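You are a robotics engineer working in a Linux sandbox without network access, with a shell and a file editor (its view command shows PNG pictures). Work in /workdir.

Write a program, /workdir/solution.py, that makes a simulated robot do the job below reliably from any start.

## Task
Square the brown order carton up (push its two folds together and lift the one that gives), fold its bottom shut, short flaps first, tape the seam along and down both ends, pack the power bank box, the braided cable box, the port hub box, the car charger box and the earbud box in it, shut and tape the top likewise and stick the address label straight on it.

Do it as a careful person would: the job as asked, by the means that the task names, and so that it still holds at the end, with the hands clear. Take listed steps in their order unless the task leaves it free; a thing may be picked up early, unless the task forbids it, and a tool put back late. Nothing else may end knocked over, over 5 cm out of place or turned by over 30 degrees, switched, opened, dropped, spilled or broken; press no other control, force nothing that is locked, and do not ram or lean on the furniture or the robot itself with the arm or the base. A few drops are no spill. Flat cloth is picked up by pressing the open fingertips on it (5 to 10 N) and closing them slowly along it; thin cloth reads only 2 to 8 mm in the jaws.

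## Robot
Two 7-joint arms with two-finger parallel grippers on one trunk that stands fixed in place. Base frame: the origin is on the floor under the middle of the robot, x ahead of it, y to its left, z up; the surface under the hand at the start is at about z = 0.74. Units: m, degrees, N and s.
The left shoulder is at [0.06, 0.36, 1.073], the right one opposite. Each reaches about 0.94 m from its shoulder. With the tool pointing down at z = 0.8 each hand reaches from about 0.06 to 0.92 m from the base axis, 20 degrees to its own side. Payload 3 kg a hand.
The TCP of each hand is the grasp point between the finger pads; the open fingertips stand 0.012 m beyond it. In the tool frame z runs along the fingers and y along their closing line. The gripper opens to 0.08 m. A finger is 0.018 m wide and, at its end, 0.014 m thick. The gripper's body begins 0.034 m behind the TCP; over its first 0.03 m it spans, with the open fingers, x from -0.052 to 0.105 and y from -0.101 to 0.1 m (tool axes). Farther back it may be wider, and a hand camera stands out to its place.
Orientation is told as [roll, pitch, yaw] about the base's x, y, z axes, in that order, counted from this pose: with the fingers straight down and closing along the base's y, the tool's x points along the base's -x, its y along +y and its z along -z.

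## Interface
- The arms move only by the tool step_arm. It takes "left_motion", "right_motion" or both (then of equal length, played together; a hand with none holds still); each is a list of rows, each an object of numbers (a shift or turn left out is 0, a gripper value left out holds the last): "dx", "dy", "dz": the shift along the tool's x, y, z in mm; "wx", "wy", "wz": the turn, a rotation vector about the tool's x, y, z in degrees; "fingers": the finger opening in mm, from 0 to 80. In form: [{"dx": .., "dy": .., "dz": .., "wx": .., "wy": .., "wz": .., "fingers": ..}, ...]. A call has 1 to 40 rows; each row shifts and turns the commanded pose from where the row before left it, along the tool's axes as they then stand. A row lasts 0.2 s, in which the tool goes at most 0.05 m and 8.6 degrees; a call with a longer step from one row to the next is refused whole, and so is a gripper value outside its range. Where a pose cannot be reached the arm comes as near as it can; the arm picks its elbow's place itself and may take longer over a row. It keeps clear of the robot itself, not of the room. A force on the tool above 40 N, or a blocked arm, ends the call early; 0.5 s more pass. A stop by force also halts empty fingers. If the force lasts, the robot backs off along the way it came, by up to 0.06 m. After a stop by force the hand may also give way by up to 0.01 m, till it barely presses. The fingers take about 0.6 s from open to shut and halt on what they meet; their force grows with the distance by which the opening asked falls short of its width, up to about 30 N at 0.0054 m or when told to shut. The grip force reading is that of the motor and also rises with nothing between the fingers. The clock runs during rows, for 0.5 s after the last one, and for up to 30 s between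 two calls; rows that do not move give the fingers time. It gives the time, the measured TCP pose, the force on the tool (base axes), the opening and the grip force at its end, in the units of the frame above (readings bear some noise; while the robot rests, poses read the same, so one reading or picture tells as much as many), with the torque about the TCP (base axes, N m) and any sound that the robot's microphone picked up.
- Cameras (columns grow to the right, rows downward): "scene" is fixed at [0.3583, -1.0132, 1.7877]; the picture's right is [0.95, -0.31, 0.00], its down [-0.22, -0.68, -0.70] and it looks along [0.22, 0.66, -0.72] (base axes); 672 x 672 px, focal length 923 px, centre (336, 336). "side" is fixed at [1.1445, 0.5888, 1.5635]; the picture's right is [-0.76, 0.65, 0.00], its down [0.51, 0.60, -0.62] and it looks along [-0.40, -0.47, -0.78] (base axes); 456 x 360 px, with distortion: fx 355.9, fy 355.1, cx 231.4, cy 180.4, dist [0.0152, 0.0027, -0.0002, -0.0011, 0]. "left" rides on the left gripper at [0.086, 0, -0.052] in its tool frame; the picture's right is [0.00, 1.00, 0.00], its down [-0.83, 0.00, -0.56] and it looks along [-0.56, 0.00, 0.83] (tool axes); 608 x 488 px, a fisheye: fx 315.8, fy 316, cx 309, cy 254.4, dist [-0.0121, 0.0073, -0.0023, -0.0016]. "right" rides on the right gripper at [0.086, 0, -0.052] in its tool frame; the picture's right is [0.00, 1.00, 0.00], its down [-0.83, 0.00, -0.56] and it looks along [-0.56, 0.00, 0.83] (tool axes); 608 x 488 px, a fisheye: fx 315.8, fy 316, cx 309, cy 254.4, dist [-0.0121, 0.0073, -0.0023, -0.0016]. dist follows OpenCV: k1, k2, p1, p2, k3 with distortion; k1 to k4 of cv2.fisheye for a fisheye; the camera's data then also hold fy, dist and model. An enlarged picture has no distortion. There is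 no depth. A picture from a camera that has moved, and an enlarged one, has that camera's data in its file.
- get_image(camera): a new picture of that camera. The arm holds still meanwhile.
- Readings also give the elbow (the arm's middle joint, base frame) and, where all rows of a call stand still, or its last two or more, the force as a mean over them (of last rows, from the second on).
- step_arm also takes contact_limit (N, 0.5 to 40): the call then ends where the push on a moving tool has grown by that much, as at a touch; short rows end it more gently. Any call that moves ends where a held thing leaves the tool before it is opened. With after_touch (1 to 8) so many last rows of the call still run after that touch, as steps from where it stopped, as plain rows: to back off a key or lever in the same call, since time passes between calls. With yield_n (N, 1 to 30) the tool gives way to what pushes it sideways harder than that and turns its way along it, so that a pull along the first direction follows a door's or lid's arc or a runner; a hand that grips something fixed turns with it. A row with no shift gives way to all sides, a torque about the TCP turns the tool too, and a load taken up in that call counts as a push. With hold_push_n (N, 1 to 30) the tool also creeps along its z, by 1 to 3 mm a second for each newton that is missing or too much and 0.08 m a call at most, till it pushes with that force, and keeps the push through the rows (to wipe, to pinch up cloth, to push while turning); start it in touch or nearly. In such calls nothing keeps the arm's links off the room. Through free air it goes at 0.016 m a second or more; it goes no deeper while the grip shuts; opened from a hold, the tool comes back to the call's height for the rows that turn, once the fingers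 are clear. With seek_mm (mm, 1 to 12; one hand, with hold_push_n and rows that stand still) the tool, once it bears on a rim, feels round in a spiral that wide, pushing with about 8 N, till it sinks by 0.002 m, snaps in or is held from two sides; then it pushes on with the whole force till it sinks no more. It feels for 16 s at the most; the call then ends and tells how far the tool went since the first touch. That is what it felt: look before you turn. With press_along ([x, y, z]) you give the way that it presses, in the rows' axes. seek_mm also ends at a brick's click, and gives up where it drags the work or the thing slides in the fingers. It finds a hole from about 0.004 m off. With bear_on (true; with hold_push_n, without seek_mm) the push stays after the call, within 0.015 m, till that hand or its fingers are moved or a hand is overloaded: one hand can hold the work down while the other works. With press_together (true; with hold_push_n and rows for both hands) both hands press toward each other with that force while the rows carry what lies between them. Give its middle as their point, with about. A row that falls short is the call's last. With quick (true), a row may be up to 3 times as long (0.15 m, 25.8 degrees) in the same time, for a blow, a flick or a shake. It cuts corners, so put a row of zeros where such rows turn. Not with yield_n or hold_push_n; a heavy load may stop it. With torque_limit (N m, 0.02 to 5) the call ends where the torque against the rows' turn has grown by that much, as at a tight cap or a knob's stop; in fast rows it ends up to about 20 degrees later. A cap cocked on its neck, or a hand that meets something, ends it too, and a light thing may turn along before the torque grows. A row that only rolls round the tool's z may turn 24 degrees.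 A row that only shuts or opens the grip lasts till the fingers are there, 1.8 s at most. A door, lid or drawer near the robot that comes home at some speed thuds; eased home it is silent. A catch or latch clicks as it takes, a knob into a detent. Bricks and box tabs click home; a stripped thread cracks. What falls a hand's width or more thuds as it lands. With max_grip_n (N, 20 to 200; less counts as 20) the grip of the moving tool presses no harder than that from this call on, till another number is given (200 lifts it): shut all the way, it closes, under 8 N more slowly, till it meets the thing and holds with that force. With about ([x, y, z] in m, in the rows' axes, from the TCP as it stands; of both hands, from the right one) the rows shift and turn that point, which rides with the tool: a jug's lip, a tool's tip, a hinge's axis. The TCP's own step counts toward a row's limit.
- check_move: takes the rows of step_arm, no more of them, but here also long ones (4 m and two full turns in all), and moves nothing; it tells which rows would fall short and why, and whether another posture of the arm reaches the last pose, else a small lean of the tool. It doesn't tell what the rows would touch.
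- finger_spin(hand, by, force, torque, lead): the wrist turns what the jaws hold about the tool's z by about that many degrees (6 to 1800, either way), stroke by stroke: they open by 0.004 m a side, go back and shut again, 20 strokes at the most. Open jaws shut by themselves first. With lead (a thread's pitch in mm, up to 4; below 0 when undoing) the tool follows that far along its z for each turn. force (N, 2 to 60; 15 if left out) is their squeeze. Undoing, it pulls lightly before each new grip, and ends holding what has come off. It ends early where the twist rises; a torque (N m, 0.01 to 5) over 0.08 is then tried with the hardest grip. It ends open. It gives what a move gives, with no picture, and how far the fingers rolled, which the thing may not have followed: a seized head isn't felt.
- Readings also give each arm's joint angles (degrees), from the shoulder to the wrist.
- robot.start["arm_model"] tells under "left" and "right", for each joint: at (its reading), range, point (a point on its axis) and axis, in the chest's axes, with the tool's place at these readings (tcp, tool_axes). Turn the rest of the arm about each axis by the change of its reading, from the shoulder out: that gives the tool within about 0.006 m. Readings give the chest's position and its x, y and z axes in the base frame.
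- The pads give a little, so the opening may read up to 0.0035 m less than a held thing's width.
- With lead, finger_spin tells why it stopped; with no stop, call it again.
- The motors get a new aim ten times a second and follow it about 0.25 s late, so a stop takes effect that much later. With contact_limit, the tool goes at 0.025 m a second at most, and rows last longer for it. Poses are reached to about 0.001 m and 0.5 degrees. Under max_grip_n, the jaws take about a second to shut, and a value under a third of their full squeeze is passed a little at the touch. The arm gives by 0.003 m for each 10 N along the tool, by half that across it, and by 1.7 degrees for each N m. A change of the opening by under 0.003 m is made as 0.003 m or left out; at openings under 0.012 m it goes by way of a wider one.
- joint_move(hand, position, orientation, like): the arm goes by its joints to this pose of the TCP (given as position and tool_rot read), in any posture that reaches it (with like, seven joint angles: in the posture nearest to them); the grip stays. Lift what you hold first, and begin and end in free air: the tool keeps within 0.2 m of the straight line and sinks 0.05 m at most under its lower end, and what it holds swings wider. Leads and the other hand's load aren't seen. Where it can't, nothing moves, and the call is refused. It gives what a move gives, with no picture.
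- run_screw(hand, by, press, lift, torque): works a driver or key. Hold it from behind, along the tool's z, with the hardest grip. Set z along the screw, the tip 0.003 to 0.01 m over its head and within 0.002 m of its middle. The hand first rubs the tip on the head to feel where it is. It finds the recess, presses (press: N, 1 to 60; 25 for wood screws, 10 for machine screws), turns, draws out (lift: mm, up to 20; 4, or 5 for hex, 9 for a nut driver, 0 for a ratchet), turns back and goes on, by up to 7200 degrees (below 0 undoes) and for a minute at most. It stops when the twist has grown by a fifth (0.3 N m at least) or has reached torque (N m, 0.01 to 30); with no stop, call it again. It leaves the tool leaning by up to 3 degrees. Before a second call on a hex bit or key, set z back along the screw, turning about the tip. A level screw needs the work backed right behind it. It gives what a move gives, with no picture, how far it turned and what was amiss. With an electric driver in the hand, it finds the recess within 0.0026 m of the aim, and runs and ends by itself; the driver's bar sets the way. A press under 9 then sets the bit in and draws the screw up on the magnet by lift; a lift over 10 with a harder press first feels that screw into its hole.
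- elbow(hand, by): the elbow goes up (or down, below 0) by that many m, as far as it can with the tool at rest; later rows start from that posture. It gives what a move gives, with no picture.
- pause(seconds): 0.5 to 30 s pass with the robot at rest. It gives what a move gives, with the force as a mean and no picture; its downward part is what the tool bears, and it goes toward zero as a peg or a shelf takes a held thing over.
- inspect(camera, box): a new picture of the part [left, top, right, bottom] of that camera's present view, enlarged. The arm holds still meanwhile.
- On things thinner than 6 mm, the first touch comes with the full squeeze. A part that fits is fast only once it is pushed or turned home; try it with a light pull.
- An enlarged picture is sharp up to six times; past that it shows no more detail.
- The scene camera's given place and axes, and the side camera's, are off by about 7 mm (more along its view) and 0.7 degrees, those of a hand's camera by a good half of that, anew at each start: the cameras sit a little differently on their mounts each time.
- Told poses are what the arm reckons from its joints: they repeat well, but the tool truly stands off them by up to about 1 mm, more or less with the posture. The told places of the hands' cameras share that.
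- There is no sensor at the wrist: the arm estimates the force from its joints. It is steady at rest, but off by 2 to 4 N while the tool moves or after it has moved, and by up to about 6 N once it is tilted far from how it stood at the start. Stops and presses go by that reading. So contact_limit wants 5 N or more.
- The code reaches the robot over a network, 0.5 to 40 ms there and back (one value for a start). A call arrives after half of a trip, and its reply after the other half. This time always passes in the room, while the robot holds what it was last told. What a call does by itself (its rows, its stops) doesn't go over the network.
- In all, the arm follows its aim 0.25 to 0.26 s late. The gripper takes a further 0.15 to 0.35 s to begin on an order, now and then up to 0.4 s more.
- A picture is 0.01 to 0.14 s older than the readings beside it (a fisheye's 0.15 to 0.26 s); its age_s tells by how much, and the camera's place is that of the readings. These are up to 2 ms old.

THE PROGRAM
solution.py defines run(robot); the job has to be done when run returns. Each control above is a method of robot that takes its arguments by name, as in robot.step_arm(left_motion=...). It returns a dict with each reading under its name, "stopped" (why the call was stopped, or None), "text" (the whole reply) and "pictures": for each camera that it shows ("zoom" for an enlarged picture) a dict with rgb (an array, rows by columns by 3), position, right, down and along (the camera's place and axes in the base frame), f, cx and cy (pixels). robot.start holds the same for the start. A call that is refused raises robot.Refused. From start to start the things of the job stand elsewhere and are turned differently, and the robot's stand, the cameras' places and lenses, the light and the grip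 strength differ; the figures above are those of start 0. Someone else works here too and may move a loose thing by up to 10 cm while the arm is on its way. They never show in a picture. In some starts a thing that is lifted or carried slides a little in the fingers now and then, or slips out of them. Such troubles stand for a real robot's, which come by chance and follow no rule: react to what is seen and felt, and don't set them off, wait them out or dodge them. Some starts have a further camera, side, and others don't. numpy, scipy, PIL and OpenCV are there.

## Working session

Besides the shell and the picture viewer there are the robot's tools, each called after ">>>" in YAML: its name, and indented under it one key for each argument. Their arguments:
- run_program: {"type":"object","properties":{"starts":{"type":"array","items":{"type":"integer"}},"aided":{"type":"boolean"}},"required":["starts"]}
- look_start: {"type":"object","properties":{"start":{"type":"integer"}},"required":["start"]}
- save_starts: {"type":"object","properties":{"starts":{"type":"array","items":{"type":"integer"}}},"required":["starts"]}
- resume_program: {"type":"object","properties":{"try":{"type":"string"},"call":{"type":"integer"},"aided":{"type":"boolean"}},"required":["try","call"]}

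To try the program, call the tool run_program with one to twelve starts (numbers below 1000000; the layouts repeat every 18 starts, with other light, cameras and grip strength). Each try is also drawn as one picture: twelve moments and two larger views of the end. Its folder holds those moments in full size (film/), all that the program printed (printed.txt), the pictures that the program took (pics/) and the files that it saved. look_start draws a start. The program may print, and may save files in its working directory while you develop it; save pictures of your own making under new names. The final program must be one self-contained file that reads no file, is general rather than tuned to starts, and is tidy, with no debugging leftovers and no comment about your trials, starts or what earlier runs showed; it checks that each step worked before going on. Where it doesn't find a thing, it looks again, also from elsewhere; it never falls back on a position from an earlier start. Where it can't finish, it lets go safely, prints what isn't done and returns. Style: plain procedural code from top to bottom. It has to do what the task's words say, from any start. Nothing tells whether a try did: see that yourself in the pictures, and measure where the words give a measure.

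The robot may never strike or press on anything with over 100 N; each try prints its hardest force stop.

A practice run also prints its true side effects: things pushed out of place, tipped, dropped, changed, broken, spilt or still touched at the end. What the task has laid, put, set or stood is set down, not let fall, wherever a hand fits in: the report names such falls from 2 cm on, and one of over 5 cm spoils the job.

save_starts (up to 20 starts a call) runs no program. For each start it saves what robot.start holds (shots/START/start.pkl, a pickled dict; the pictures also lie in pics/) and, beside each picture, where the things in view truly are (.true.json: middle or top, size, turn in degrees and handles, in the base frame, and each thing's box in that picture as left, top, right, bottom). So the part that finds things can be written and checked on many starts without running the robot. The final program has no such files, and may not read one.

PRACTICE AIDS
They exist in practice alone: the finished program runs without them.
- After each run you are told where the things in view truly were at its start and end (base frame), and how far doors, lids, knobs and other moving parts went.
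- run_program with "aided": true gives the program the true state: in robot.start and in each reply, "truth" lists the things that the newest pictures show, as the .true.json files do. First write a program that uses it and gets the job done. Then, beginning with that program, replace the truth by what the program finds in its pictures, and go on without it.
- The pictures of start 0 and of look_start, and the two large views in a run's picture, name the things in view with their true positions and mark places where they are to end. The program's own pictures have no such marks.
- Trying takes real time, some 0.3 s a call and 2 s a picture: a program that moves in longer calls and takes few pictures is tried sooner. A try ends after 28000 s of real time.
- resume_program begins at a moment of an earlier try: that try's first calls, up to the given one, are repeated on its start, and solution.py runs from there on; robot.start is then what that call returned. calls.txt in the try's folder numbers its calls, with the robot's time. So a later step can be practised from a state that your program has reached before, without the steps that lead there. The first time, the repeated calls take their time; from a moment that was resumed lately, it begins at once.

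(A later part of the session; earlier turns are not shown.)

View /workdir/v/scenes0.png

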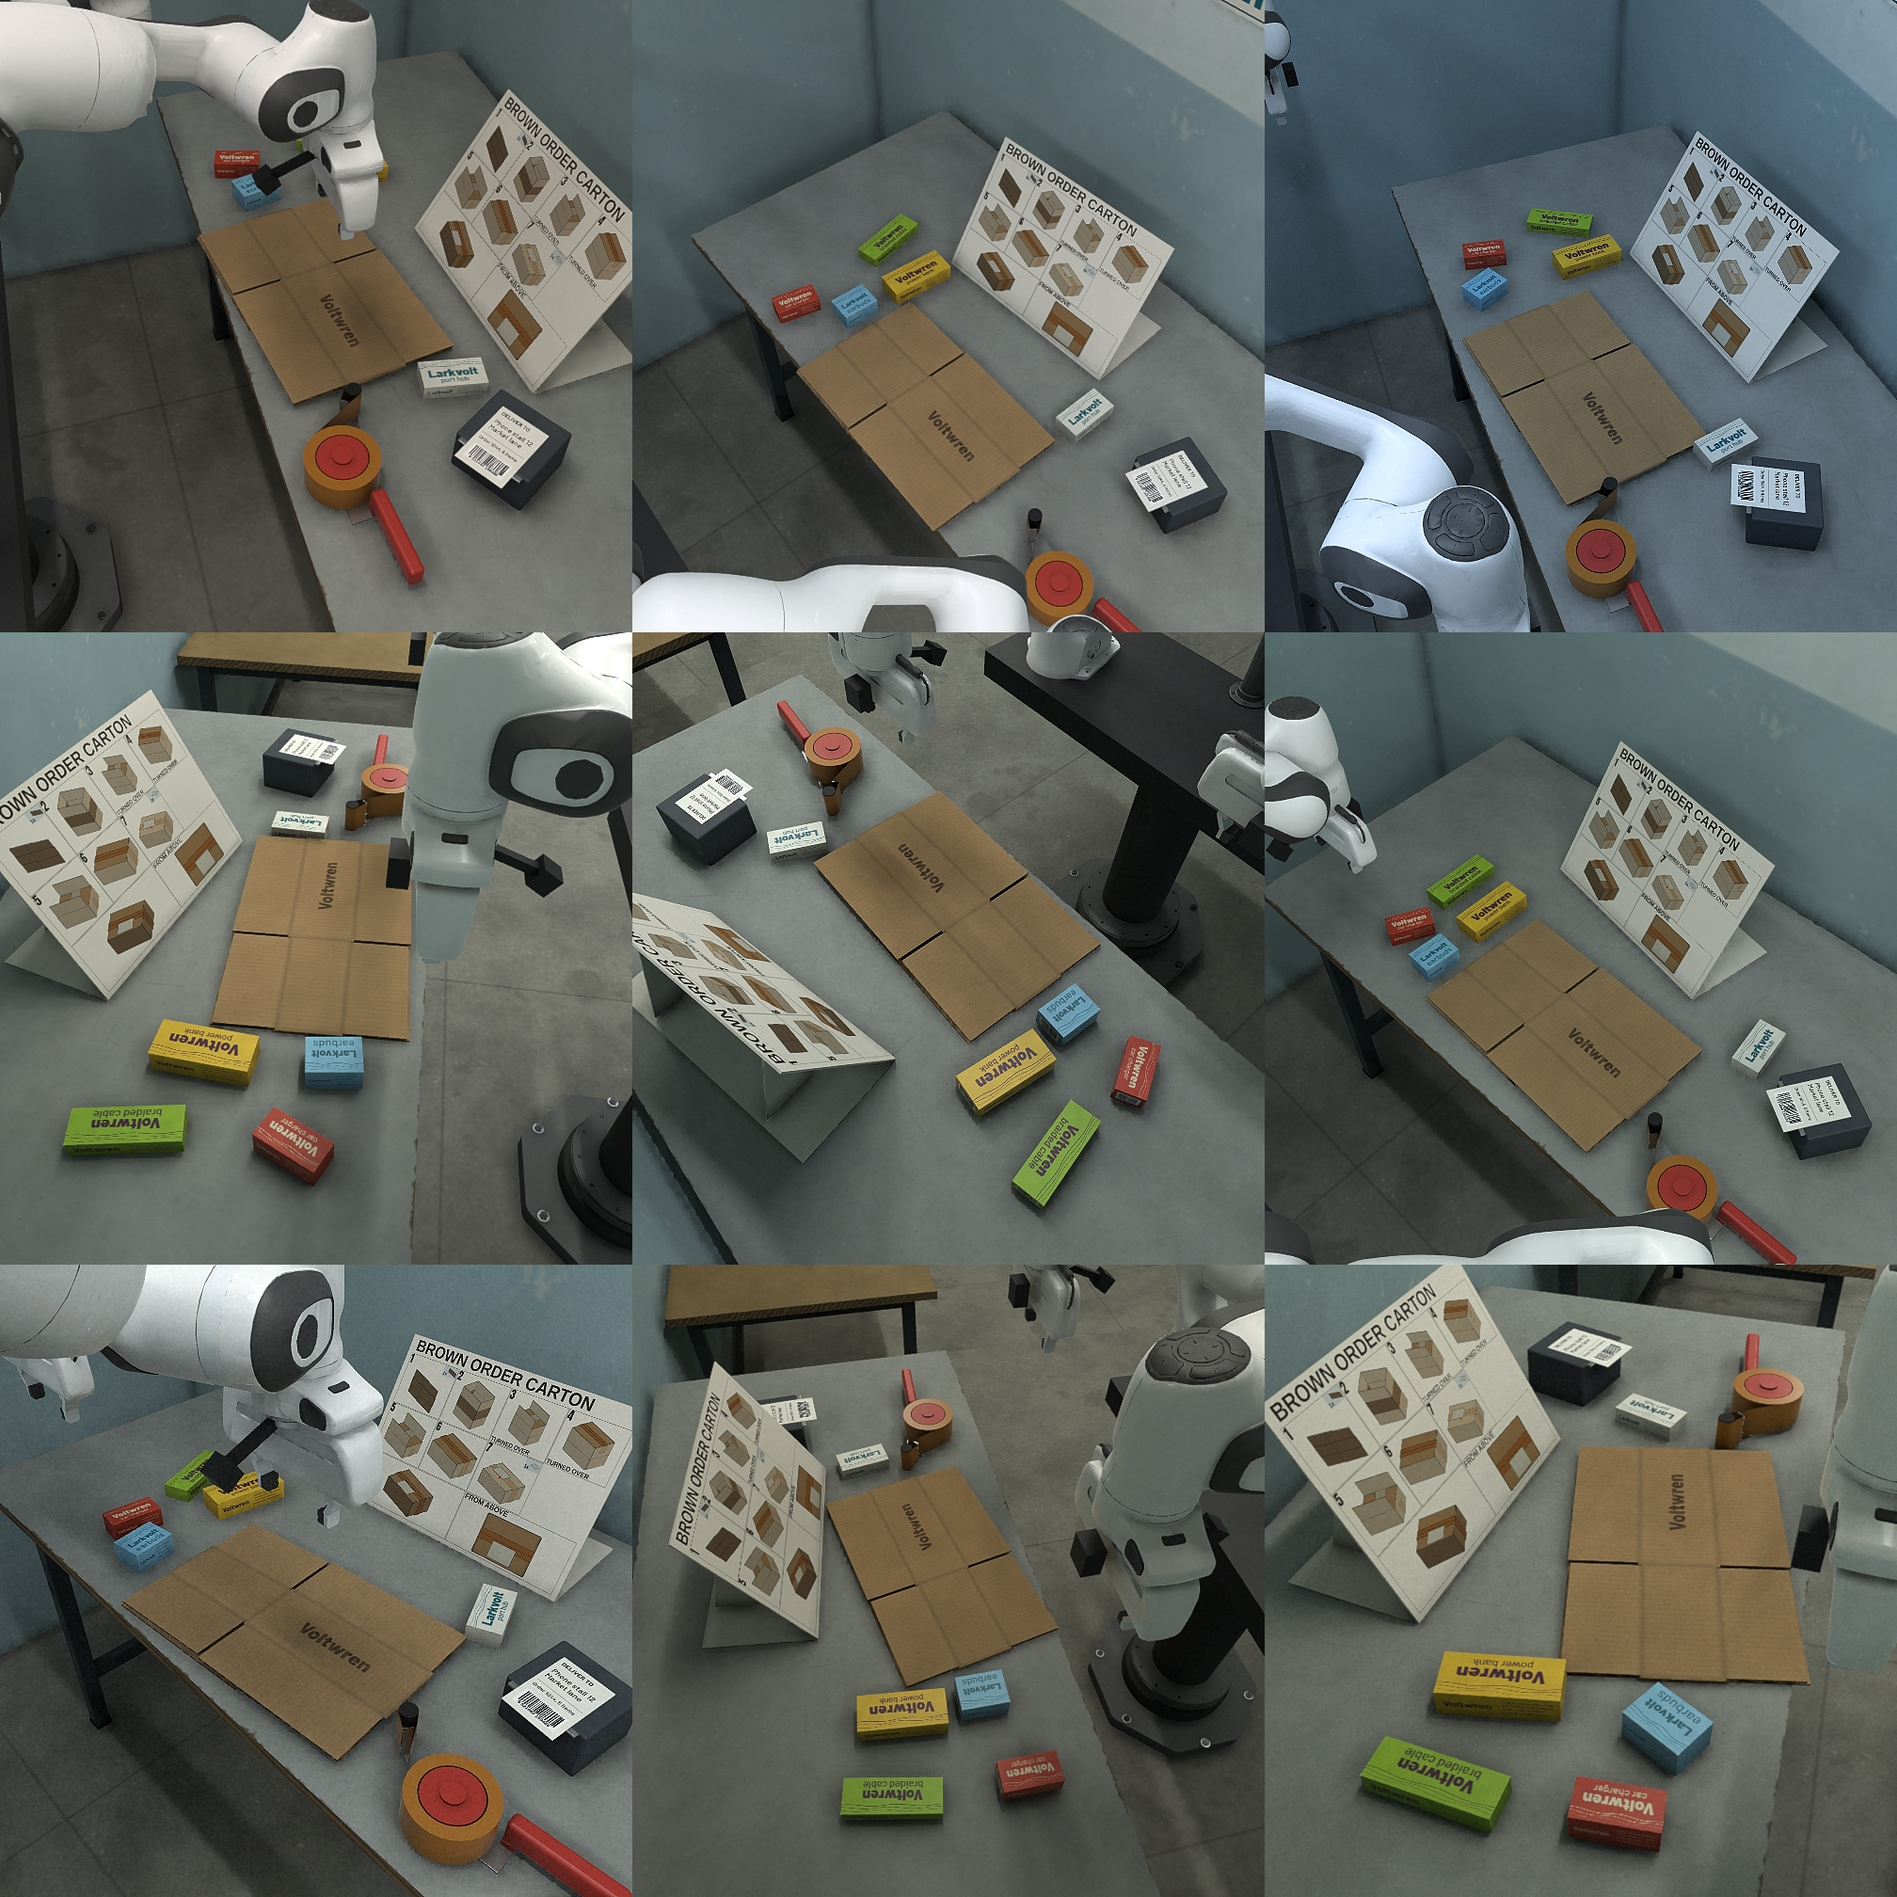

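View /workdir/v/scenes1.png

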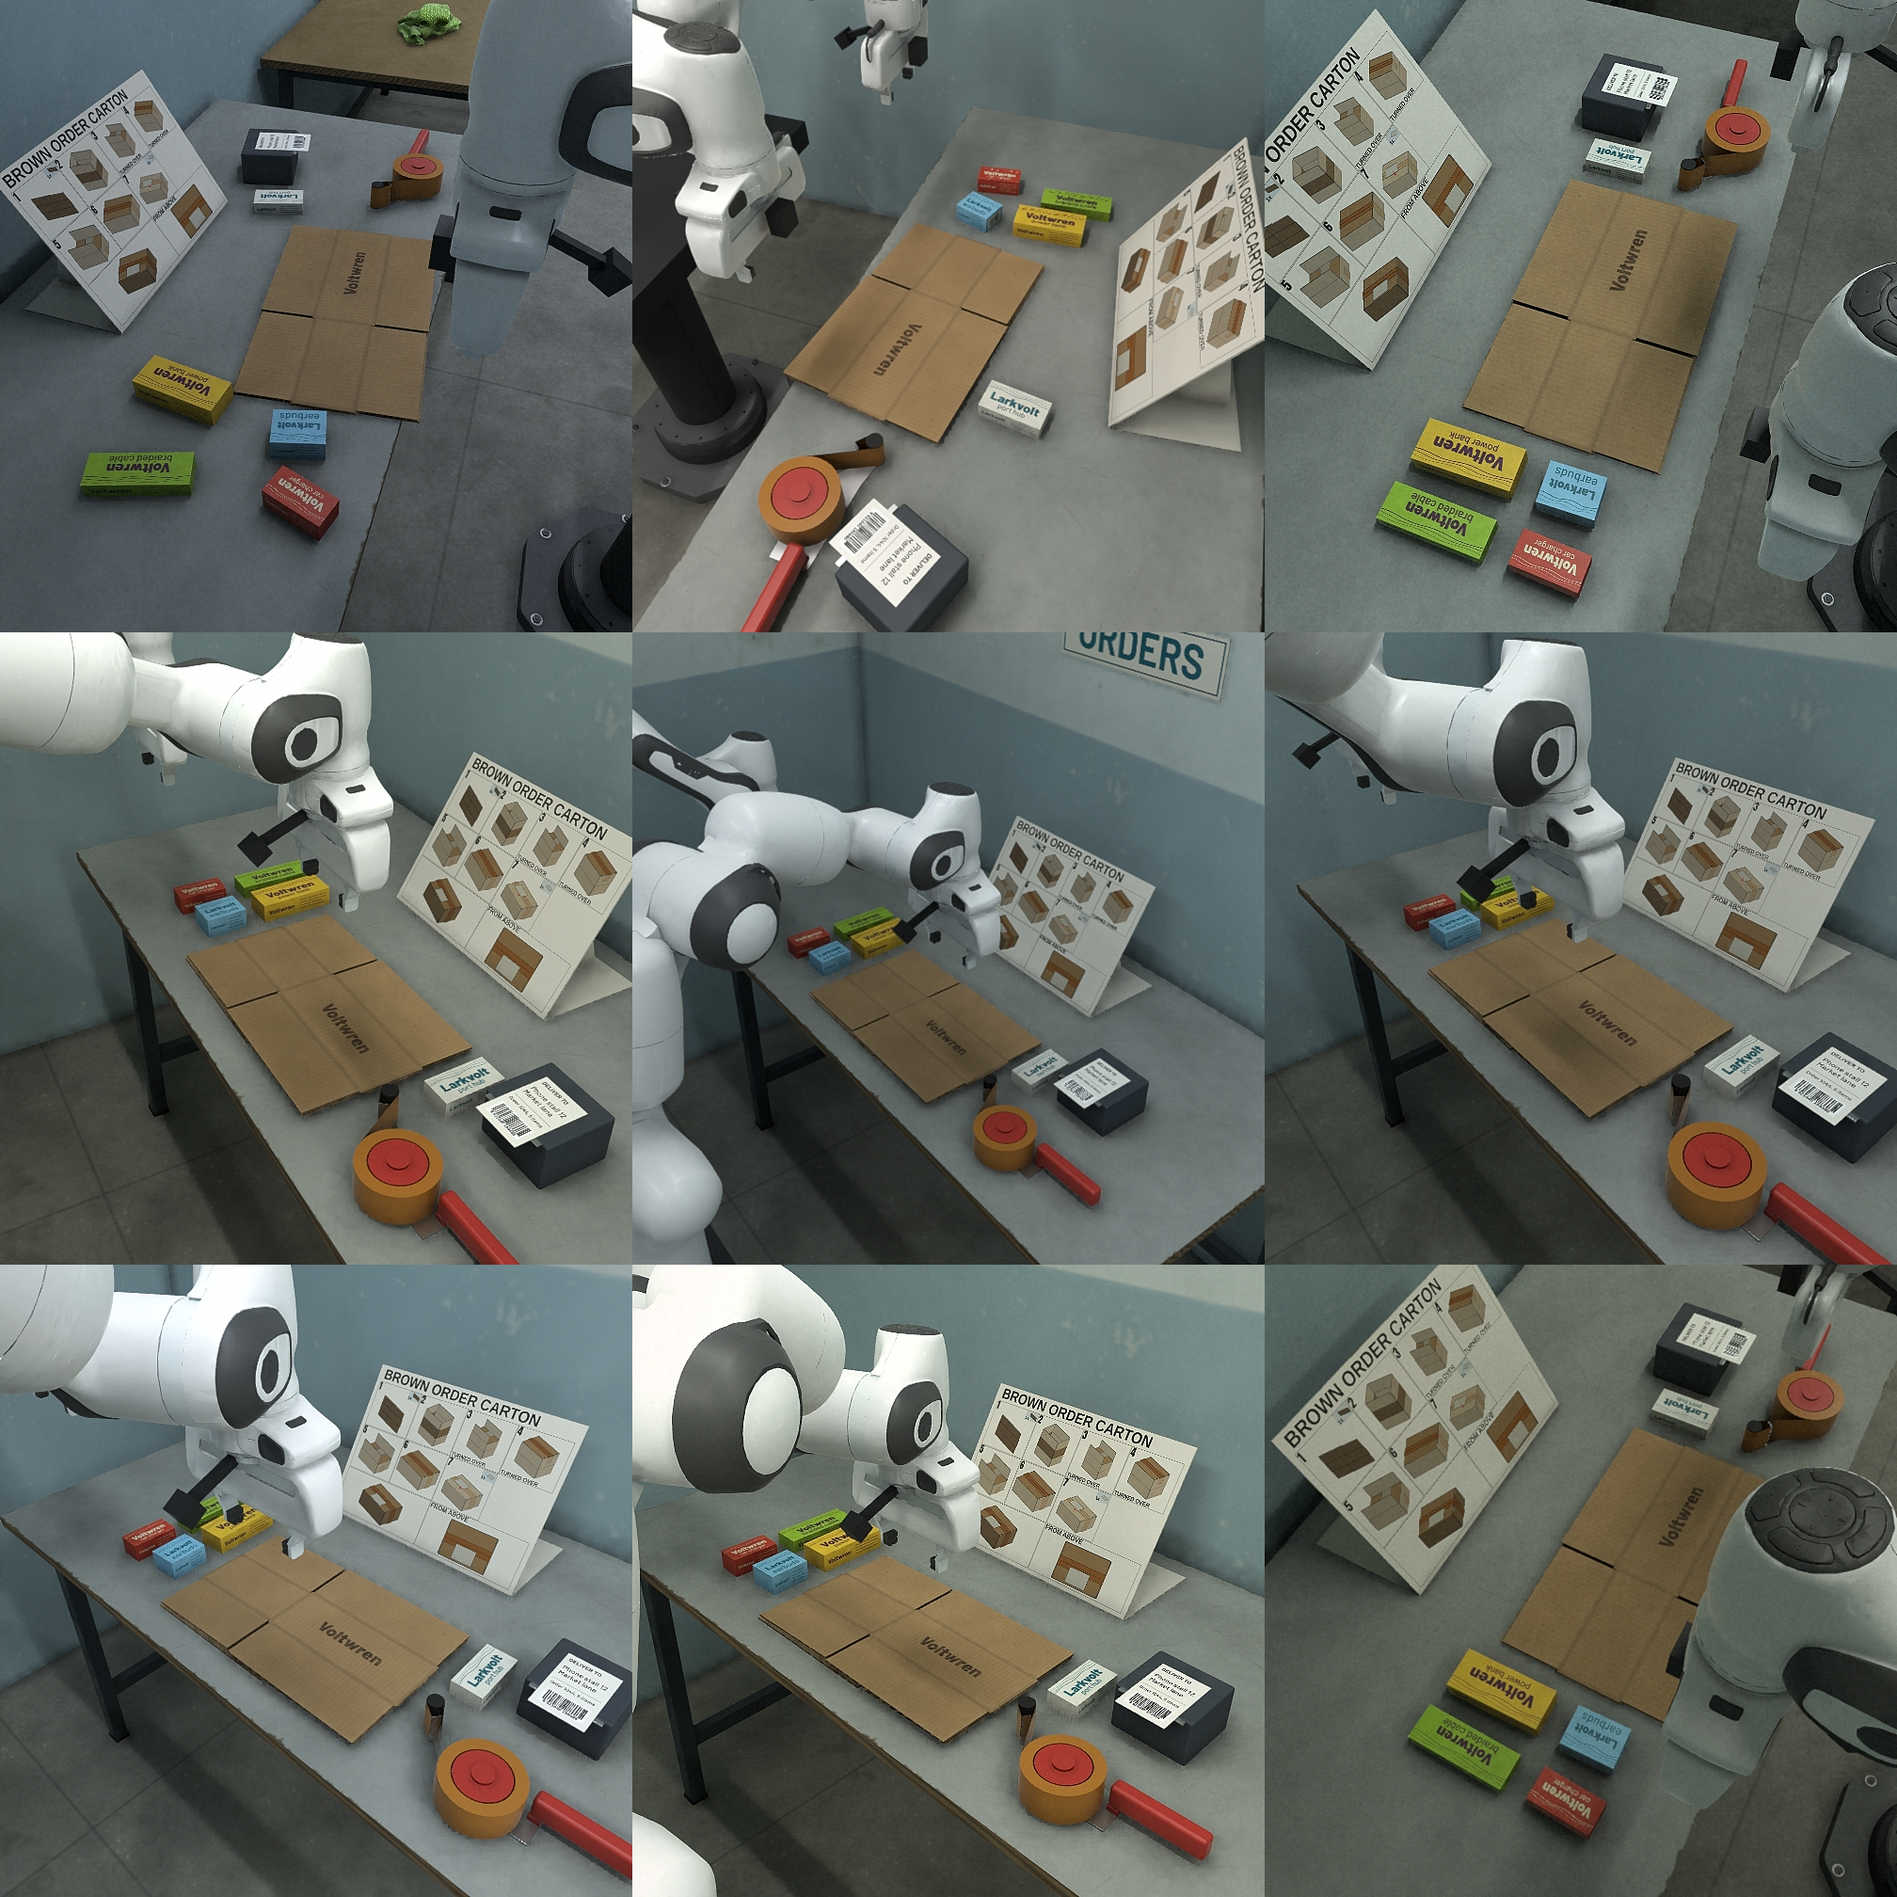

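```bash
mkdir -p /workdir/dev; cd /workdir; cat > dev/lib0.py <<'E'
import numpy as np, cv2, json, pickle
from scipy.spatial.transform import Rotation as Rot, Slerp
R0=np.diag([-1.,1,-1])
np.set_printoptions(precision=4,suppress=True,linewidth=200)
G={}
def rpy(r=0,p=0,y=0): return Rot.from_euler('xyz',[r,p,y],degrees=True).as_matrix()@R0
def to_rpy(R): return Rot.from_matrix(R@R0).as_euler('xyz',degrees=True)
def rot(ax,deg):
    ax=np.array(ax,float); return Rot.from_rotvec(ax/np.linalg.norm(ax)*np.radians(deg)).as_matrix()
def axes(z,y=None,x=None):
    z=np.array(z,float); z/=np.linalg.norm(z)
    if y is not None:
        y=np.array(y,float); y=y-z*(y@z); y/=np.linalg.norm(y); x=np.cross(y,z)
    else:
        x=np.array(x,float); x=x-z*(x@z); x/=np.linalg.norm(x); y=np.cross(z,x)
    return np.column_stack([x,y,z])
def init(robot):
    G['r']=robot; G['s']=robot.start
def pose(h):
    s=G['s']; return np.array(s[h+'_position']),rpy(*s[h+'_tool_rot'])
def rep(tag=''):
    s=G['s']
    print(f"[{tag}] t={s['t']} stop={s['stopped']}")
    for h in('left','right'):
        print('   ',h[0],s[h+'_position'],s[h+'_tool_rot'],'F',s[h+'_ft_force'],'M',s[h+'_moment'],'w',s[h+'_width'],s[h+'_gripper_force'],'q',s[h+'_joint angles'])
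    extra=[l for l in s['text'].split('\n') if not l.startswith(('left_','right_','t:','chest'))]
    if extra: print('    ',extra)
def call(name,**k):
    r=getattr(G['r'],name)(**k)
    if 'left_position' in r: G['s']=r
    return r
def row(p0,Ra,p1,Rb):
    d=Ra.T@(p1-p0)*1000; w=np.degrees(Rot.from_matrix(Ra.T@Rb).as_rotvec())
    return dict(dx=float(d[0]),dy=float(d[1]),dz=float(d[2]),wx=float(w[0]),wy=float(w[1]),wz=float(w[2]))
def path(tg,step=.04,turn=8.):
    """tg: {hand:[(p,R,fingers)...]} equal lengths."""
    cur={h:pose(h) for h in tg}; rows={h:[] for h in tg}
    for i in range(len(next(iter(tg.values())))):
        n=1; nx={}
        for h in tg:
            w=tg[h][i]; p=cur[h][0] if w[0] is None else np.array(w[0],float); R=cur[h][1] if w[1] is None else w[1]
            nx[h]=(p,R)
            n=max(n,int(np.ceil(np.linalg.norm(p-cur[h][0])/step-1e-6)),int(np.ceil(np.degrees(Rot.from_matrix(cur[h][1].T@R).magnitude())/turn-1e-6)))
        for h in tg:
            p0,Ra=cur[h]; p1,Rb=nx[h]; rv=Rot.from_matrix(Ra.T@Rb).as_rotvec(); w=tg[h][i]
            pp,RR=p0,Ra
            for k in range(1,n+1):
                q=p0+(p1-p0)*k/n; S=Ra@Rot.from_rotvec(rv*k/n).as_matrix()
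                r=row(pp,RR,q,S)
                if len(w)>2 and w[2] is not None: r['fingers']=float(w[2])
                rows[h].append(r); pp,RR=q,S
            cur[h]=nx[h]
    return rows
def go(tg,step=.04,turn=8.,tag='',**k):
    tg={h:(v if isinstance(v,list) else [v]) for h,v in tg.items()}
    rows=path(tg,step,turn); n=len(next(iter(rows.values())))
    for i in range(0,n,40):
        r=call('step_arm',**{h+'_motion':rows[h][i:i+40] for h in rows},**k)
        if r['stopped']: break
    rep(tag); return r
def grip(h,mm,**k):
    r=call('step_arm',**{h+'_motion':[{'fingers':mm}]},**k); rep('grip'); return r
def pic(c): return call('get_image',camera=c)
def zoom(c,box): return call('inspect',camera=c,box=list(box))
def truth(r=None):
    r=r or G['s']; t=r.get('truth')
    if t is None: return {}
    if isinstance(t,dict): t=t.get('things',t)
    return {x['name']:x for x in t}
def ptruth(r=None,only='carton'):
    for n,t in truth(r).items():
        if only in n:
            print('     T',n.replace('brown order carton','C'),{k:v for k,v in t.items() if k not in('name','box','moves','shut_open','handles')})
E
cat > dev/e1.py <<'E'
import os,time
def run(robot):
    init(robot); print(os.getcwd(), os.path.exists('/workdir/dev/lib0.py'), [a for a in dir(robot) if a[0]!='_'])
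    print(robot.start.get('truth'))
    t=time.time()
    r=go({'left':([.5,.4,1.05],rpy()),'right':([.70,0.0,1.08],rpy(0,-20,0))},tag='board'); print(r.keys(), list(r['pictures']), time.time()-t)
    t=time.time(); r=pic('right'); print(time.time()-t, r['text'])
    zoom('right',[150,130,460,440])
    go({'right':([.68,-.42,.88],rpy())},tag='gun')
    pic('right')
    go({'right':([.87,-.42,.93],rpy())},tag='feeder')
    pic('right')
    go({'right':([.55,-.42,.82],rpy(0,-45,0))},tag='gun')
    pic('right')
    go({'right':[([.6,-.4,.92],rpy(0,0,0)),([.65,-.25,.85],rpy(0,0,-90))]},tag='gun')
    pic('right')
    go({'right':[([.6,-.4,.92],rpy(0,0,0)),([.65,-.5,.85],rpy(0,0,90))]},tag='gun')
    pic('right')
    r=call('check_move',right_motion=[{'dx':-600}]); print(r)
E
cat dev/lib0.py dev/e1.py > solution.py
```

```text
(no output)
```

>>> run_program:
  starts: [11]
  aided: true

```text
start 11: the program ran to its end; ended at 21 s after 14 calls; force stops 0; side effects: none; picture: runs/002_start11/film.png
truly, at the start (base frame, m): brown order carton middle [0.73, 0.09, 0.742], turned -90.0 degrees; power bank box middle [0.825, 0.285, 0.758], turned 1.0 degrees; brown order carton inside top [0.685, 0.09, 0.833], turned -90.0 degrees; braided cable box middle [0.83, 0.372, 0.753], turned -1.0 degrees; port hub box middle [0.81, -0.28, 0.754], turned 1.0 degrees; car charger box middle [0.68, 0.372, 0.758], turned -2.0 degrees; earbud box middle [0.685, 0.285, 0.759], turned 2.0 degrees; address label middle [0.815, -0.405, 0.815], turned -90.0 degrees; brown order carton left bottom flap middle [0.638, 0.13, 0.749], turned to 0.0 degrees (shut 90.0, open 0.0); brown order carton back bottom flap middle [0.634, -0.09, 0.752], turned to 0.0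 degrees (shut 90.0, open 0.0); brown order carton right bottom flap middle [0.638, -0.13, 0.745], turned to -0.0 degrees (shut 90.0, open 0.0); brown order carton front bottom flap middle [0.634, 0.09, 0.742], turned to 0.0 degrees (shut 90.0, open 0.0); brown order carton back wall middle [0.73, -0.09, 0.752], turned to 178.0 degrees (shut 90.0, open 0.0); brown order carton left wall middle [0.73, 0.13, 0.749], turned to 2.0 degrees (shut 90.0, open 0.0); brown order carton back top flap middle [0.826, -0.09, 0.752], turned to 0.0 degrees (shut 90.0, open 0.0); red tape gun middle [0.646, -0.416, 0.769], turned 92.0 degrees
truly, at the end (base frame, m): brown order carton middle [0.73, 0.09, 0.742], turned -90.0 degrees; power bank box middle [0.825, 0.285, 0.758], turned 1.0 degrees; brown order carton inside top [0.685, 0.09, 0.833], turned -90.0 degrees; braided cable box middle [0.83, 0.372, 0.753], turned -1.0 degrees; port hub box middle [0.81, -0.28, 0.754], turned 1.0 degrees; car charger box middle [0.68, 0.372, 0.758], turned -2.0 degrees; earbud box middle [0.685, 0.285, 0.759], turned 2.0 degrees; address label middle [0.815, -0.405, 0.815], turned -90.0 degrees; red tape gun middle [0.646, -0.416, 0.769], turned 92.0 degrees; label feeder middle [0.841, -0.405, 0.777], turned -90.0 degrees; brown order carton right bottom flap middle [0.638, -0.13, 0.745], turned to -0.0 degrees (shut 90.0, open 0.0); brown order carton right wall middle [0.73, -0.13, 0.745], turned to 2.0 degrees (shut 90.0, open 0.0); brown order carton back bottom flap middle [0.634, -0.09, 0.752], turned to 0.0 degrees (shut 90.0, open 0.0); brown order carton left bottom flap middle [0.638, 0.13, 0.749], turned to 0.0 degrees (shut 90.0, open 0.0); brown order carton back wall middle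 [0.73, -0.09, 0.752], turned to 178.0 degrees (shut 90.0, open 0.0)
truly, parts that move: brown order carton left bottom flap turns from 90 (shut) to 0 (open) degrees: 0 at the start, 0 to 0 on the way, 0 at the end; brown order carton back bottom flap turns from 90 (shut) to 0 (open) degrees: 0 at the start, 0 to 0 on the way, 0 at the end; brown order carton right bottom flap turns from 90 (shut) to 0 (open) degrees: -0 at the start, -0 to -0 on the way, -0 at the end; brown order carton front bottom flap turns from 90 (shut) to 0 (open) degrees: 0 at the start, 0 to 0 on the way, 0 at the end; brown order carton back wall turns from 90 (shut) to 0 (open) degrees: 178 at the start, 178 to 178 on the way, 178 at the end; brown order carton left wall turns from 90 (shut) to 0 (open) degrees: 2 at the start, 2 to 2 on the way, 2 at the end; brown order carton back top flap turns from 90 (shut) to 0 (open) degrees: 0 at the start, 0 to 0 on the way, 0 at the end; brown order carton front top flap turns from 90 (shut) to 0 (open) degrees: 0 at the start, 0 to 0 on the way, 0 at the end
rton', 'centre': [0.73, 0.09, 0.742], 'size': [0.26, 0.101, 0.004], 'yaw': -90.0, 'tilt': 0, 'foot_top_z': [0.74, 0.743]}, {'name': 'power bank box', 'centre': [0.825, 0.285, 0.758], 'size': [0.135, 0.058, 0.036], 'yaw': 1.0, 'tilt': 0, 'foot_top_z': [0.74, 0.776]}, {'name': 'brown order carton inside', 'top': [0.685, 0.09, 0.833], 'size': [0.248, 0.168], 'yaw': -90.0}, {'name': 'braided cable box', 'centre': [0.83, 0.372, 0.753], 'size': [0.14, 0.05, 0.026], 'yaw': -1.0, 'tilt': 0, 'foot_top_z': [0.74, 0.766]}, {'name': 'port hub box', 'centre': [0.81, -0.28, 0.754], 'size': [0.1, 0.052, 0.028], 'yaw': 1.0, 'tilt': 0, 'foot_top_z': [0.74, 0.768]}, {'name': 'car charger box', 'centre': [0.68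, 0.372, 0.758], 'size': [0.088, 0.045, 0.036], 'yaw': -2.0, 'tilt': 0, 'foot_top_z': [0.74, 0.776]}, {'name': 'earbud box', 'centre': [0.685, 0.285, 0.759], 'size': [0.075, 0.056, 0.038], 'yaw': 2.0, 'tilt': 0, 'foot_top_z': [0.74, 0.778]}, {'name': 'address label', 'centre': [0.815, -0.405, 0.815], 'size': [0.076, 0.114, 0.0], 'yaw': -90.0, 'tilt': 0, 'foot_top_z': [0.814, 0.816]}, {'name': 'red tape gun', 'centre': [0.646, -0.416, 0.769], 'size': [0.307, 0.125, 0.058], 'yaw': 92.0, 'tilt': 0, 'foot_top_z': [0.74, 0.798], 'handles': [[0.667, -0.509, 0.769]]}, {'name': 'label feeder', 'centre': [0.841, -0.405, 0.777], 'size': [0.12, 0.118, 0.075], 'yaw': -90.0, 'tilt': 0, 'foot_top_z': [0.74, 0.815]}, {'name': 'brown order carton right bottom flap', 'centre': [0.638, -0.13, 0.745], 'handles': [[0.6, -0.101, 0.744]], 'moves': 'turns', 'axis': [0.0, 1.0, -0.03], 'pivot': [0.683, -0.13, 0.745], 'now': -0.0, 'shut_open': [90.0, 0.0]}, {'name': 'brown order carton right wall', 'centre': [0.73, -0.13, 0.745], 'moves': 'turns', 'axis': [-1.0, 0.0, 0.0], 'pivot': [0.73, -0.04, 0.743], 'now': 2.0, 'shut_open': [90.0, 0.0]}, {'name': 'brown order carton back bottom flap', 'centre': [0.634, -0.09, 0.752], 'handles': [[0.596, -0.132, 0.752]], 'moves': 'turns', 'axis': [0.0, -1.0, 0.0], 'pivot': [0.679, -0.09, 0.752], 'now': 0.0, 'shut_open': [90.0, 0.0]}, {'name': 'brown order carton left bottom flap', 'centre': [0.638, 0.13, 0.749], 'handles': [[0.6, 0.101, 0.75]], 'moves': 'turns', 'axis': [0.0, -1.0, 0.03], 'pivot': [0.683, 0.13, 0.749], 'now': 0.0, 'shut_open': [90.0, 0.0]}, {'name': 'brown order carton back wall', 'centre': [0.73, -0.09, 0.752], 'moves': 'turns', 'axis': [-1.0, 0.0, 0.0], 'pivot': [0.73, -0.22, 0.75], 'now': 178.0, 'shut_open': [90.0, 0.0]}], 'pictures': {}}
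```

```bash
cd /workdir; ls -R runs/002*; cut -c1-400 runs/002*/printed.txt; cat runs/002*/calls.txt | cut -c1-200
```

```text
runs/002_start11:
calls.txt
film
film.png
pics
printed.txt
solution.py

runs/002_start11/film:
00_0s.png
01_0s.png
02_5s.png
03_5s.png
04_5s.png
05_11s.png
06_11s.png
07_21s.png
08_21s.png
09_21s.png
10_21s.png
11_21s.png

runs/002_start11/pics:
000_left.json
000_left.png
000_right.json
000_right.png
000_scene.json
000_scene.png
000_side.json
000_side.png
002_right.json
002_right.png
003_zoom.json
003_zoom.png
006_right.json
006_right.png
008_right.json
008_right.png
011_right.json
011_right.png
013_right.json
013_right.png
016_right.json
016_right.png
/workdir/runs/002_start11 True ['Refused', 'start']
[{'name': 'brown order carton', 'centre': [0.73, 0.09, 0.742], 'size': [0.26, 0.101, 0.004], 'yaw': -90.0, 'tilt': 0, 'foot_top_z': [0.74, 0.743]}, {'name': 'power bank box', 'centre': [0.825, 0.285, 0.758], 'size': [0.135, 0.058, 0.036], 'yaw': 1.0, 'tilt': 0, 'foot_top_z': [0.74, 0.776]}, {'name': 'brown order carton inside', 'top': [0.685, 0.09, 0.833], 'size': [0.248, 0.168], 'yaw': -90.0}, {'
[board] t=2.3 stop=None
    l [0.4999, 0.3995, 1.0499] [0.0, 0.0, 0.0] F [0.4, 1.9, 0.9] M [-0.36, -0.03, 0.15] w 0.0799 0.0 q [-1.9, -16.8, -3.1, 140.1, -1.1, 56.7, -4.3]
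    r [0.6998, -0.0013, 1.0802] [-0.1, -19.8, 0.2] F [-1.5, -0.6, 0.4] M [0.03, -0.17, 0.03] w 0.0799 0.1 q [26.9, 24.2, 5.1, 89.2, -15.9, 50.6, 39.4]
     ["left joints allow a turn about the tool's z of: [250.0, -130.0]", "right joints allow a turn about the tool's z of: [80.0, -260.0]"]
dict_keys(['stopped', 'text', 't', 'left_position', 'left_tool_rot', 'left_ft_force', 'left_moment', 'left_width', 'left_gripper_force', 'left_joint angles', 'left_elbow', 'right_position', 'right_tool_rot', 'right_ft_force', 'right_moment', 'right_width', 'right_gripper_force', 'right_joint angles', 'right_elbow', "left joints allow a turn about the tool's z of", "right joints allow a turn about 
0.6638717651367188 taken
[gun] t=5.2 stop=None
    l [0.4997, 0.3995, 1.05] [0.0, 0.0, 0.0] F [0.0, 1.4, 1.4] M [-0.2, -0.16, 0.09] w 0.0799 0.0 q [-1.9, -16.8, -3.1, 140.2, -1.1, 56.7, -4.3]
    r [0.6791, -0.4188, 0.8786] [0.4, -0.1, 0.0] F [-1.6, 0.3, 2.2] M [0.03, -0.18, -0.04] w 0.0799 0.1 q [-5.1, 27.0, -0.4, 111.3, 0.9, 41.7, -6.1]
     ["right joints allow a turn about the tool's z of: [160.0, -240.0]"]
[feeder] t=7.0 stop=None
    l [0.4998, 0.3994, 1.05] [0.0, 0.0, 0.0] F [0.4, 1.1, -0.5] M [0.02, -0.18, 0.08] w 0.0799 0.0 q [-1.9, -16.8, -3.1, 140.2, -1.1, 56.7, -4.3]
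    r [0.8628, -0.421, 0.929] [-0.3, -0.1, -0.2] F [-2.2, 0.2, 1.9] M [-0.02, -0.25, -0.01] w 0.0799 0.1 q [-4.1, 70.2, -0.5, 27.1, 0.2, 82.6, -4.2]
     ['right hand out of reach, approached as far as the arm can: row 5 (row 5: the arm is stretched; short by 0.008 m and 0.0 degrees)', "right joints allow a turn about the tool's z of: [120.0, -210.0]"]
[gun] t=10.9 stop=None
    l [0.4999, 0.3995, 1.0501] [0.0, 0.0, 0.0] F [0.8, 1.9, -0.6] M [-0.19, 0.07, 0.05] w 0.0799 0.1 q [-1.9, -16.8, -3.1, 140.1, -1.1, 56.7, -4.3]
    r [0.55, -0.4195, 0.8198] [0.0, -44.9, -0.2] F [0.6, 2.0, 0.9] M [-0.03, -0.08, -0.19] w 0.0799 0.0 q [50.5, 29.6, -50.7, 141.0, 153.0, 29.9, -137.3]
     ["right joints allow a turn about the tool's z of: [280.0, -140.0]"]
[gun] t=15.3 stop=None
    l [0.4999, 0.3992, 1.0502] [0.0, 0.0, 0.0] F [-0.5, 3.0, -0.8] M [-0.3, -0.05, 0.22] w 0.0799 0.0 q [-1.9, -16.8, -3.1, 140.1, -1.1, 56.7, -4.3]
    r [0.6498, -0.2494, 0.8505] [-0.1, -0.2, -89.9] F [-1.5, -1.2, 0.7] M [0.09, -0.16, 0.01] w 0.0799 0.1 q [62.9, 45.2, -55.9, 112.9, 49.6, 50.1, 69.6]
     ["right joints allow a turn about the tool's z of: [60.0, -340.0]"]
[gun] t=20.6 stop=None
    l [0.4999, 0.3995, 1.0501] [0.0, 0.0, 0.0] F [0.5, 0.9, -0.8] M [-0.16, 0.03, 0.1] w 0.0799 0.1 q [-1.9, -16.8, -3.1, 140.1, -1.1, 56.7, -4.3]
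    r [0.6504, -0.4994, 0.8489] [0.0, -0.2, 90.2] F [-1.6, 0.2, 1.2] M [0.04, -0.22, -0.01] w 0.0799 0.1 q [15.3, 32.1, -29.4, 114.0, 24.3, 40.0, -119.5]
     ["right joints allow a turn about the tool's z of: [260.0, -140.0]"]
{'stopped': None, 'text': 'every row is in reach', 'every row is in reach': '', 'truth': [{'name': 'brown order carton', 'centre': [0.73, 0.09, 0.742], 'size': [0.26, 0.101, 0.004], 'yaw': -90.0, 'tilt': 0, 'foot_top_z': [0.74, 0.743]}, {'name': 'power bank box', 'centre': [0.825, 0.285, 0.758], 'size': [0.135, 0.058, 0.036], 'yaw': 1.0, 'tilt': 0, 'foot_top_z': [0.74, 0.776]}, {'name': 'brown ord
1 2.3 s step_arm
2 2.3 s get_image
3 2.3 s inspect
4 5.2 s step_arm
5 5.2 s get_image
6 7.0 s step_arm
7 7.0 s get_image
8 10.9 s step_arm
9 10.9 s get_image
10 15.3 s step_arm
11 15.3 s get_image
12 20.6 s step_arm
13 20.7 s get_image
14 20.7 s check_move
```

```bash
cd /workdir; cat > dev/mont.py <<'E'
import sys
from PIL import Image, ImageDraw
# usage: mont.py out cols width files...
out,cols,w=sys.argv[1],int(sys.argv[2]),int(sys.argv[3]); fs=sys.argv[4:]
ims=[Image.open(f).convert('RGB') for f in fs]
ims=[i.resize((w,int(i.height*w/i.width)),Image.LANCZOS) for i in ims]
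h=max(i.height for i in ims); rows=(len(ims)+cols-1)//cols
M=Image.new('RGB',(w*cols,h*rows))
for k,(i,f) in enumerate(zip(ims,fs)):
    ImageDraw.Draw(i).text((3,3),f.split('/')[-1],fill=(255,255,0)); M.paste(i,((k%cols)*w,(k//cols)*h))
M.save(out)
E
P=runs/002_start11/pics; python3 dev/mont.py v/a.png 2 760 $P/006_right.png $P/008_right.png $P/011_right.png $P/013_right.png $P/016_right.png $P/002_right.png; python3 -c "
from PIL import Image
i=Image.open('$P/003_zoom.png'); print(i.size); i.rotate(180).save('v/b.png')"; cat $P/003_zoom.json
```

```text
(608, 608)
{"position": [0.5999, 0.0006, 1.0995], "right": [-0.0025, 1.0, -0.0017], "down": [0.586, 0.0028, 0.8103], "along": [0.8103, 0.0011, -0.586], "f": 489.4, "cx": 313.6, "cy": 233.5, "age_s": 0.251}
```

View /workdir/v/a.png

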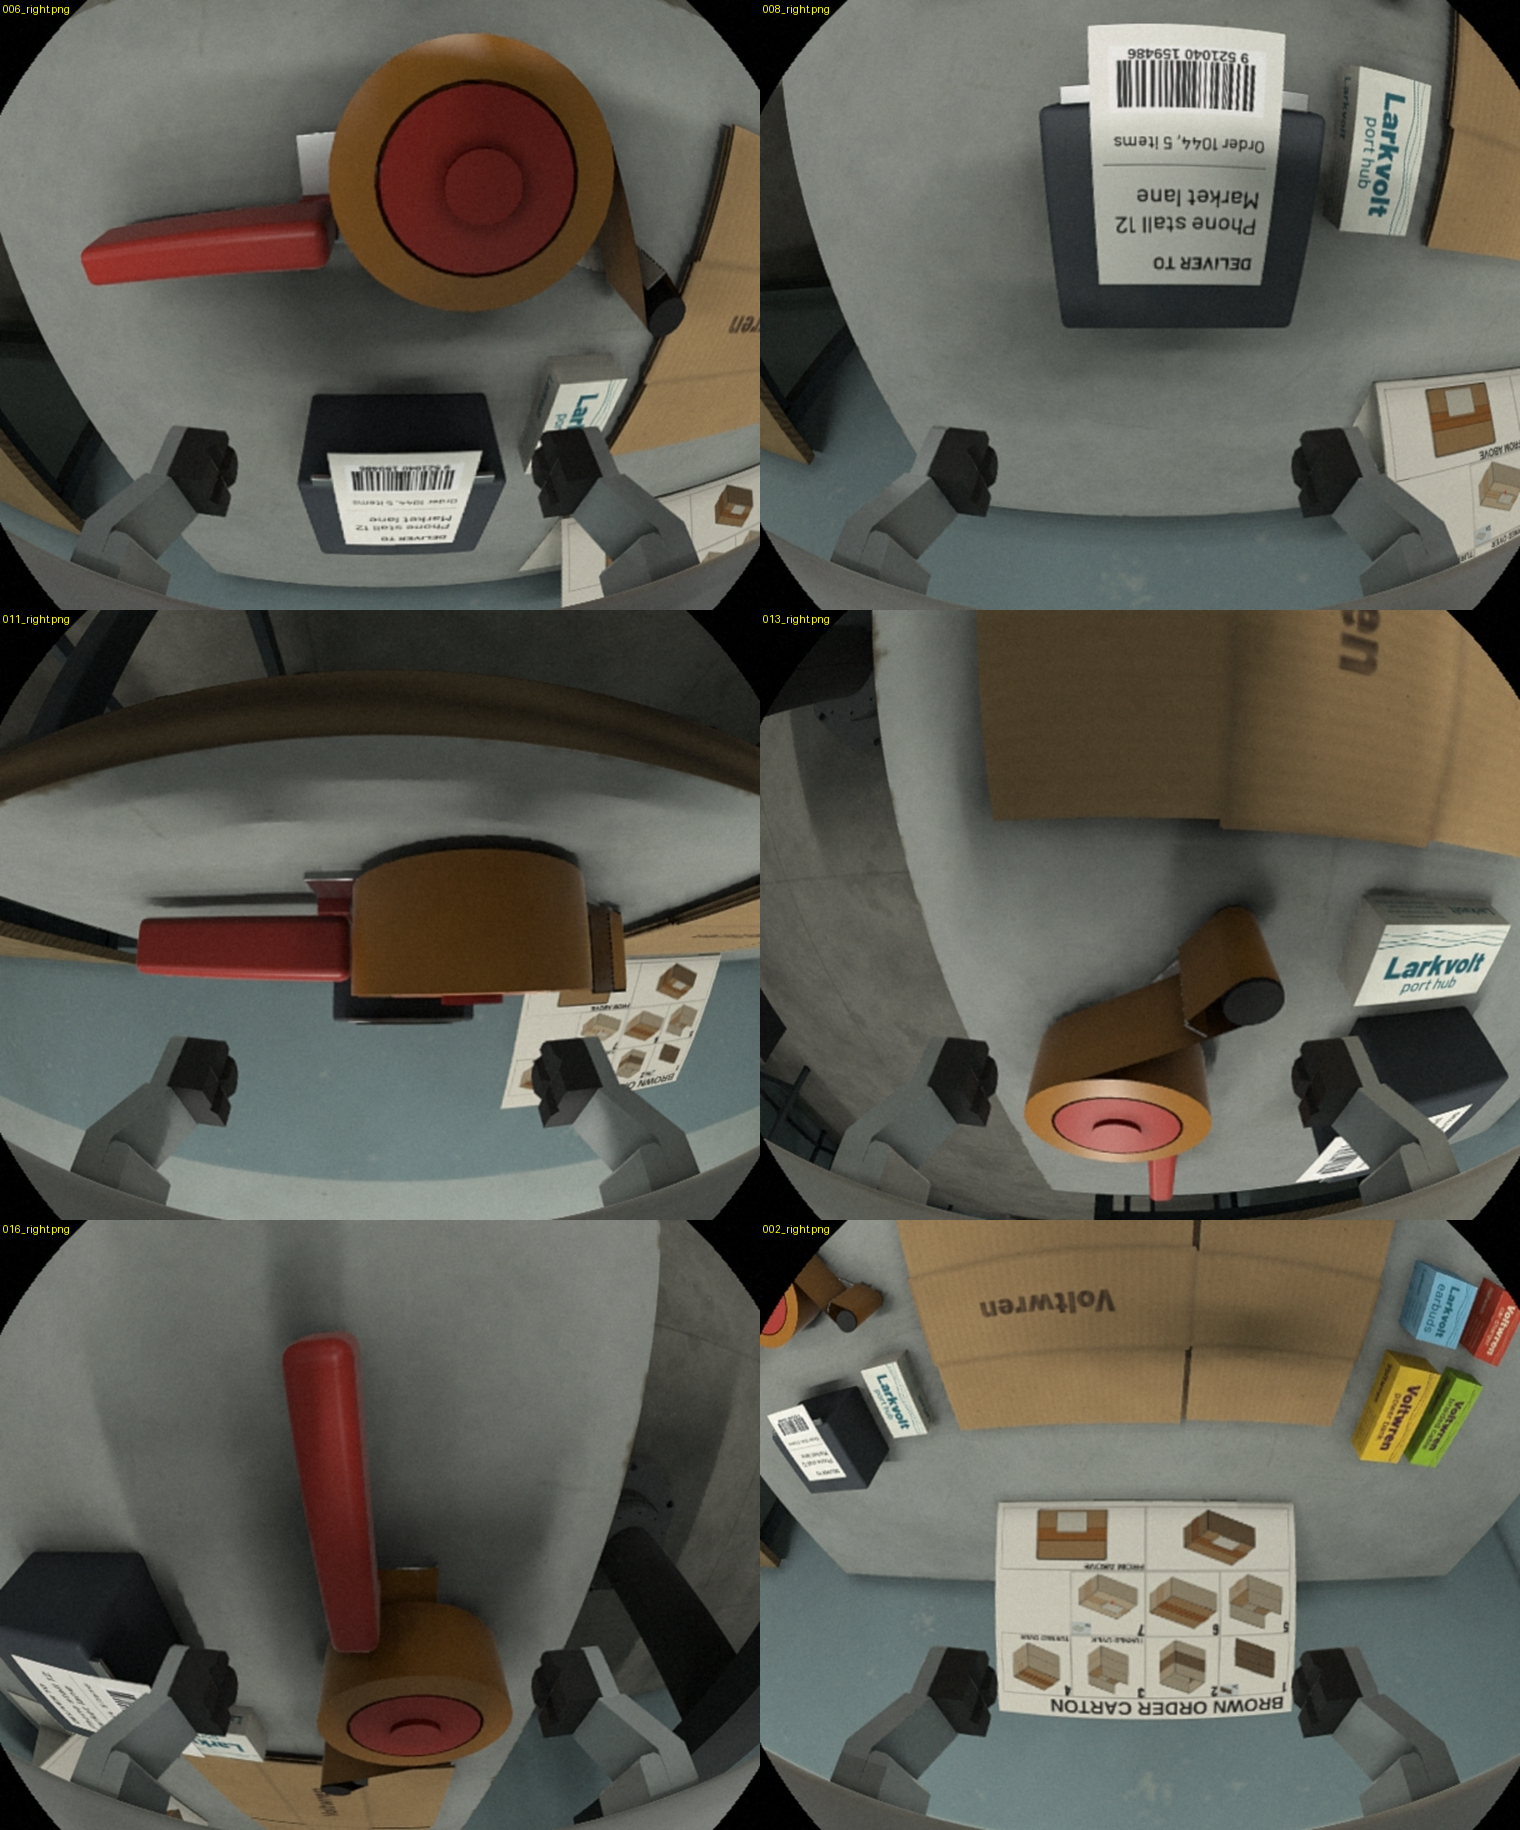

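View /workdir/v/b.png

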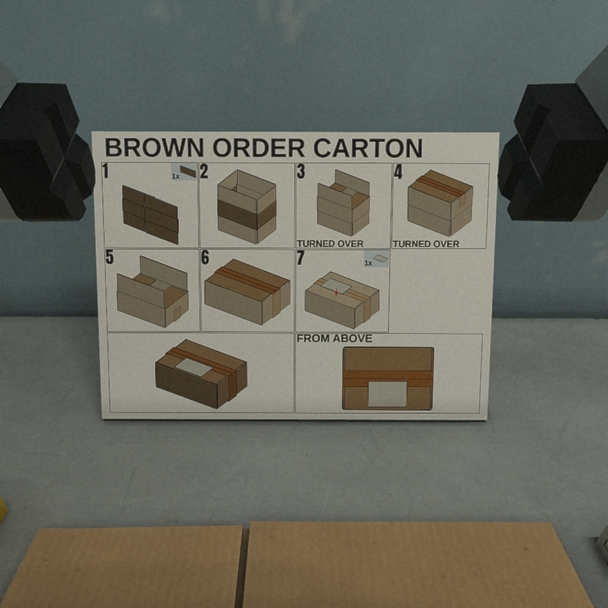

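```bash
cd /workdir; cat > dev/e1.py <<'E'
def look(h,c,t,up=(1,0,0)):
    # camera at c looking at t; picture's down ~ up arg
    c=np.array(c,float); a=np.array(t)-c; a/=np.linalg.norm(a)
    d=np.array(up,float); d-=a*(d@a); d/=np.linalg.norm(d); r=np.cross(d,a)
    Rc=np.column_stack([r,d,a]); Ct=np.column_stack([[0,1,0],[-.828,0,-.561],[-.561,0,.828]])
    R=Rot.from_matrix(Rc@Ct.T).as_matrix()
    return c-R@np.array([.086,0,-.052]),R
def run(robot):
    init(robot)
    go({'left':([.5,.4,1.05],rpy()),'right':look('right',[.70,0,1.05],[1.08,0,.88])},tag='board')
    zoom('right',[190,170,430,350]); zoom('right',[190,170,310,260]);zoom('right',[300,170,420,260])
    go({'right':look('right',[.65,-.42,1.05],[.66,-.42,.76])},tag='gun')
    zoom('right',[100,60,520,440])
    go({'right':look('right',[.69,-.30,.95],[.69,-.30,.76])},tag='gun')
    zoom('right',[229,174,389,334])
    go({'right':look('right',[.62,-.22,.90],[.69,-.30,.77],(0,-1,0.5))},tag='gun')
    zoom('right',[209,154,409,354])
    go({'right':[([.6,-.4,1.0],rpy()),look('right',[.75,-.40,.96],[.69,-.31,.77])]},tag='gun')
    zoom('right',[229,174,389,334])
    go({'right':look('right',[.66,-.50,.93],[.8,-.41,.81],(0,0,1))},tag='feeder')
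    zoom('right',[189,134,429,374])
    go({'right':[([.6,-.4,1.0],rpy()),look('right',[.76,-.60,.88],[.78,-.41,.81],(0,0,1))]},tag='feeder')
    zoom('right',[189,134,429,374])
E
cat dev/lib0.py dev/e1.py > solution.py
```

```text
(no output)
```

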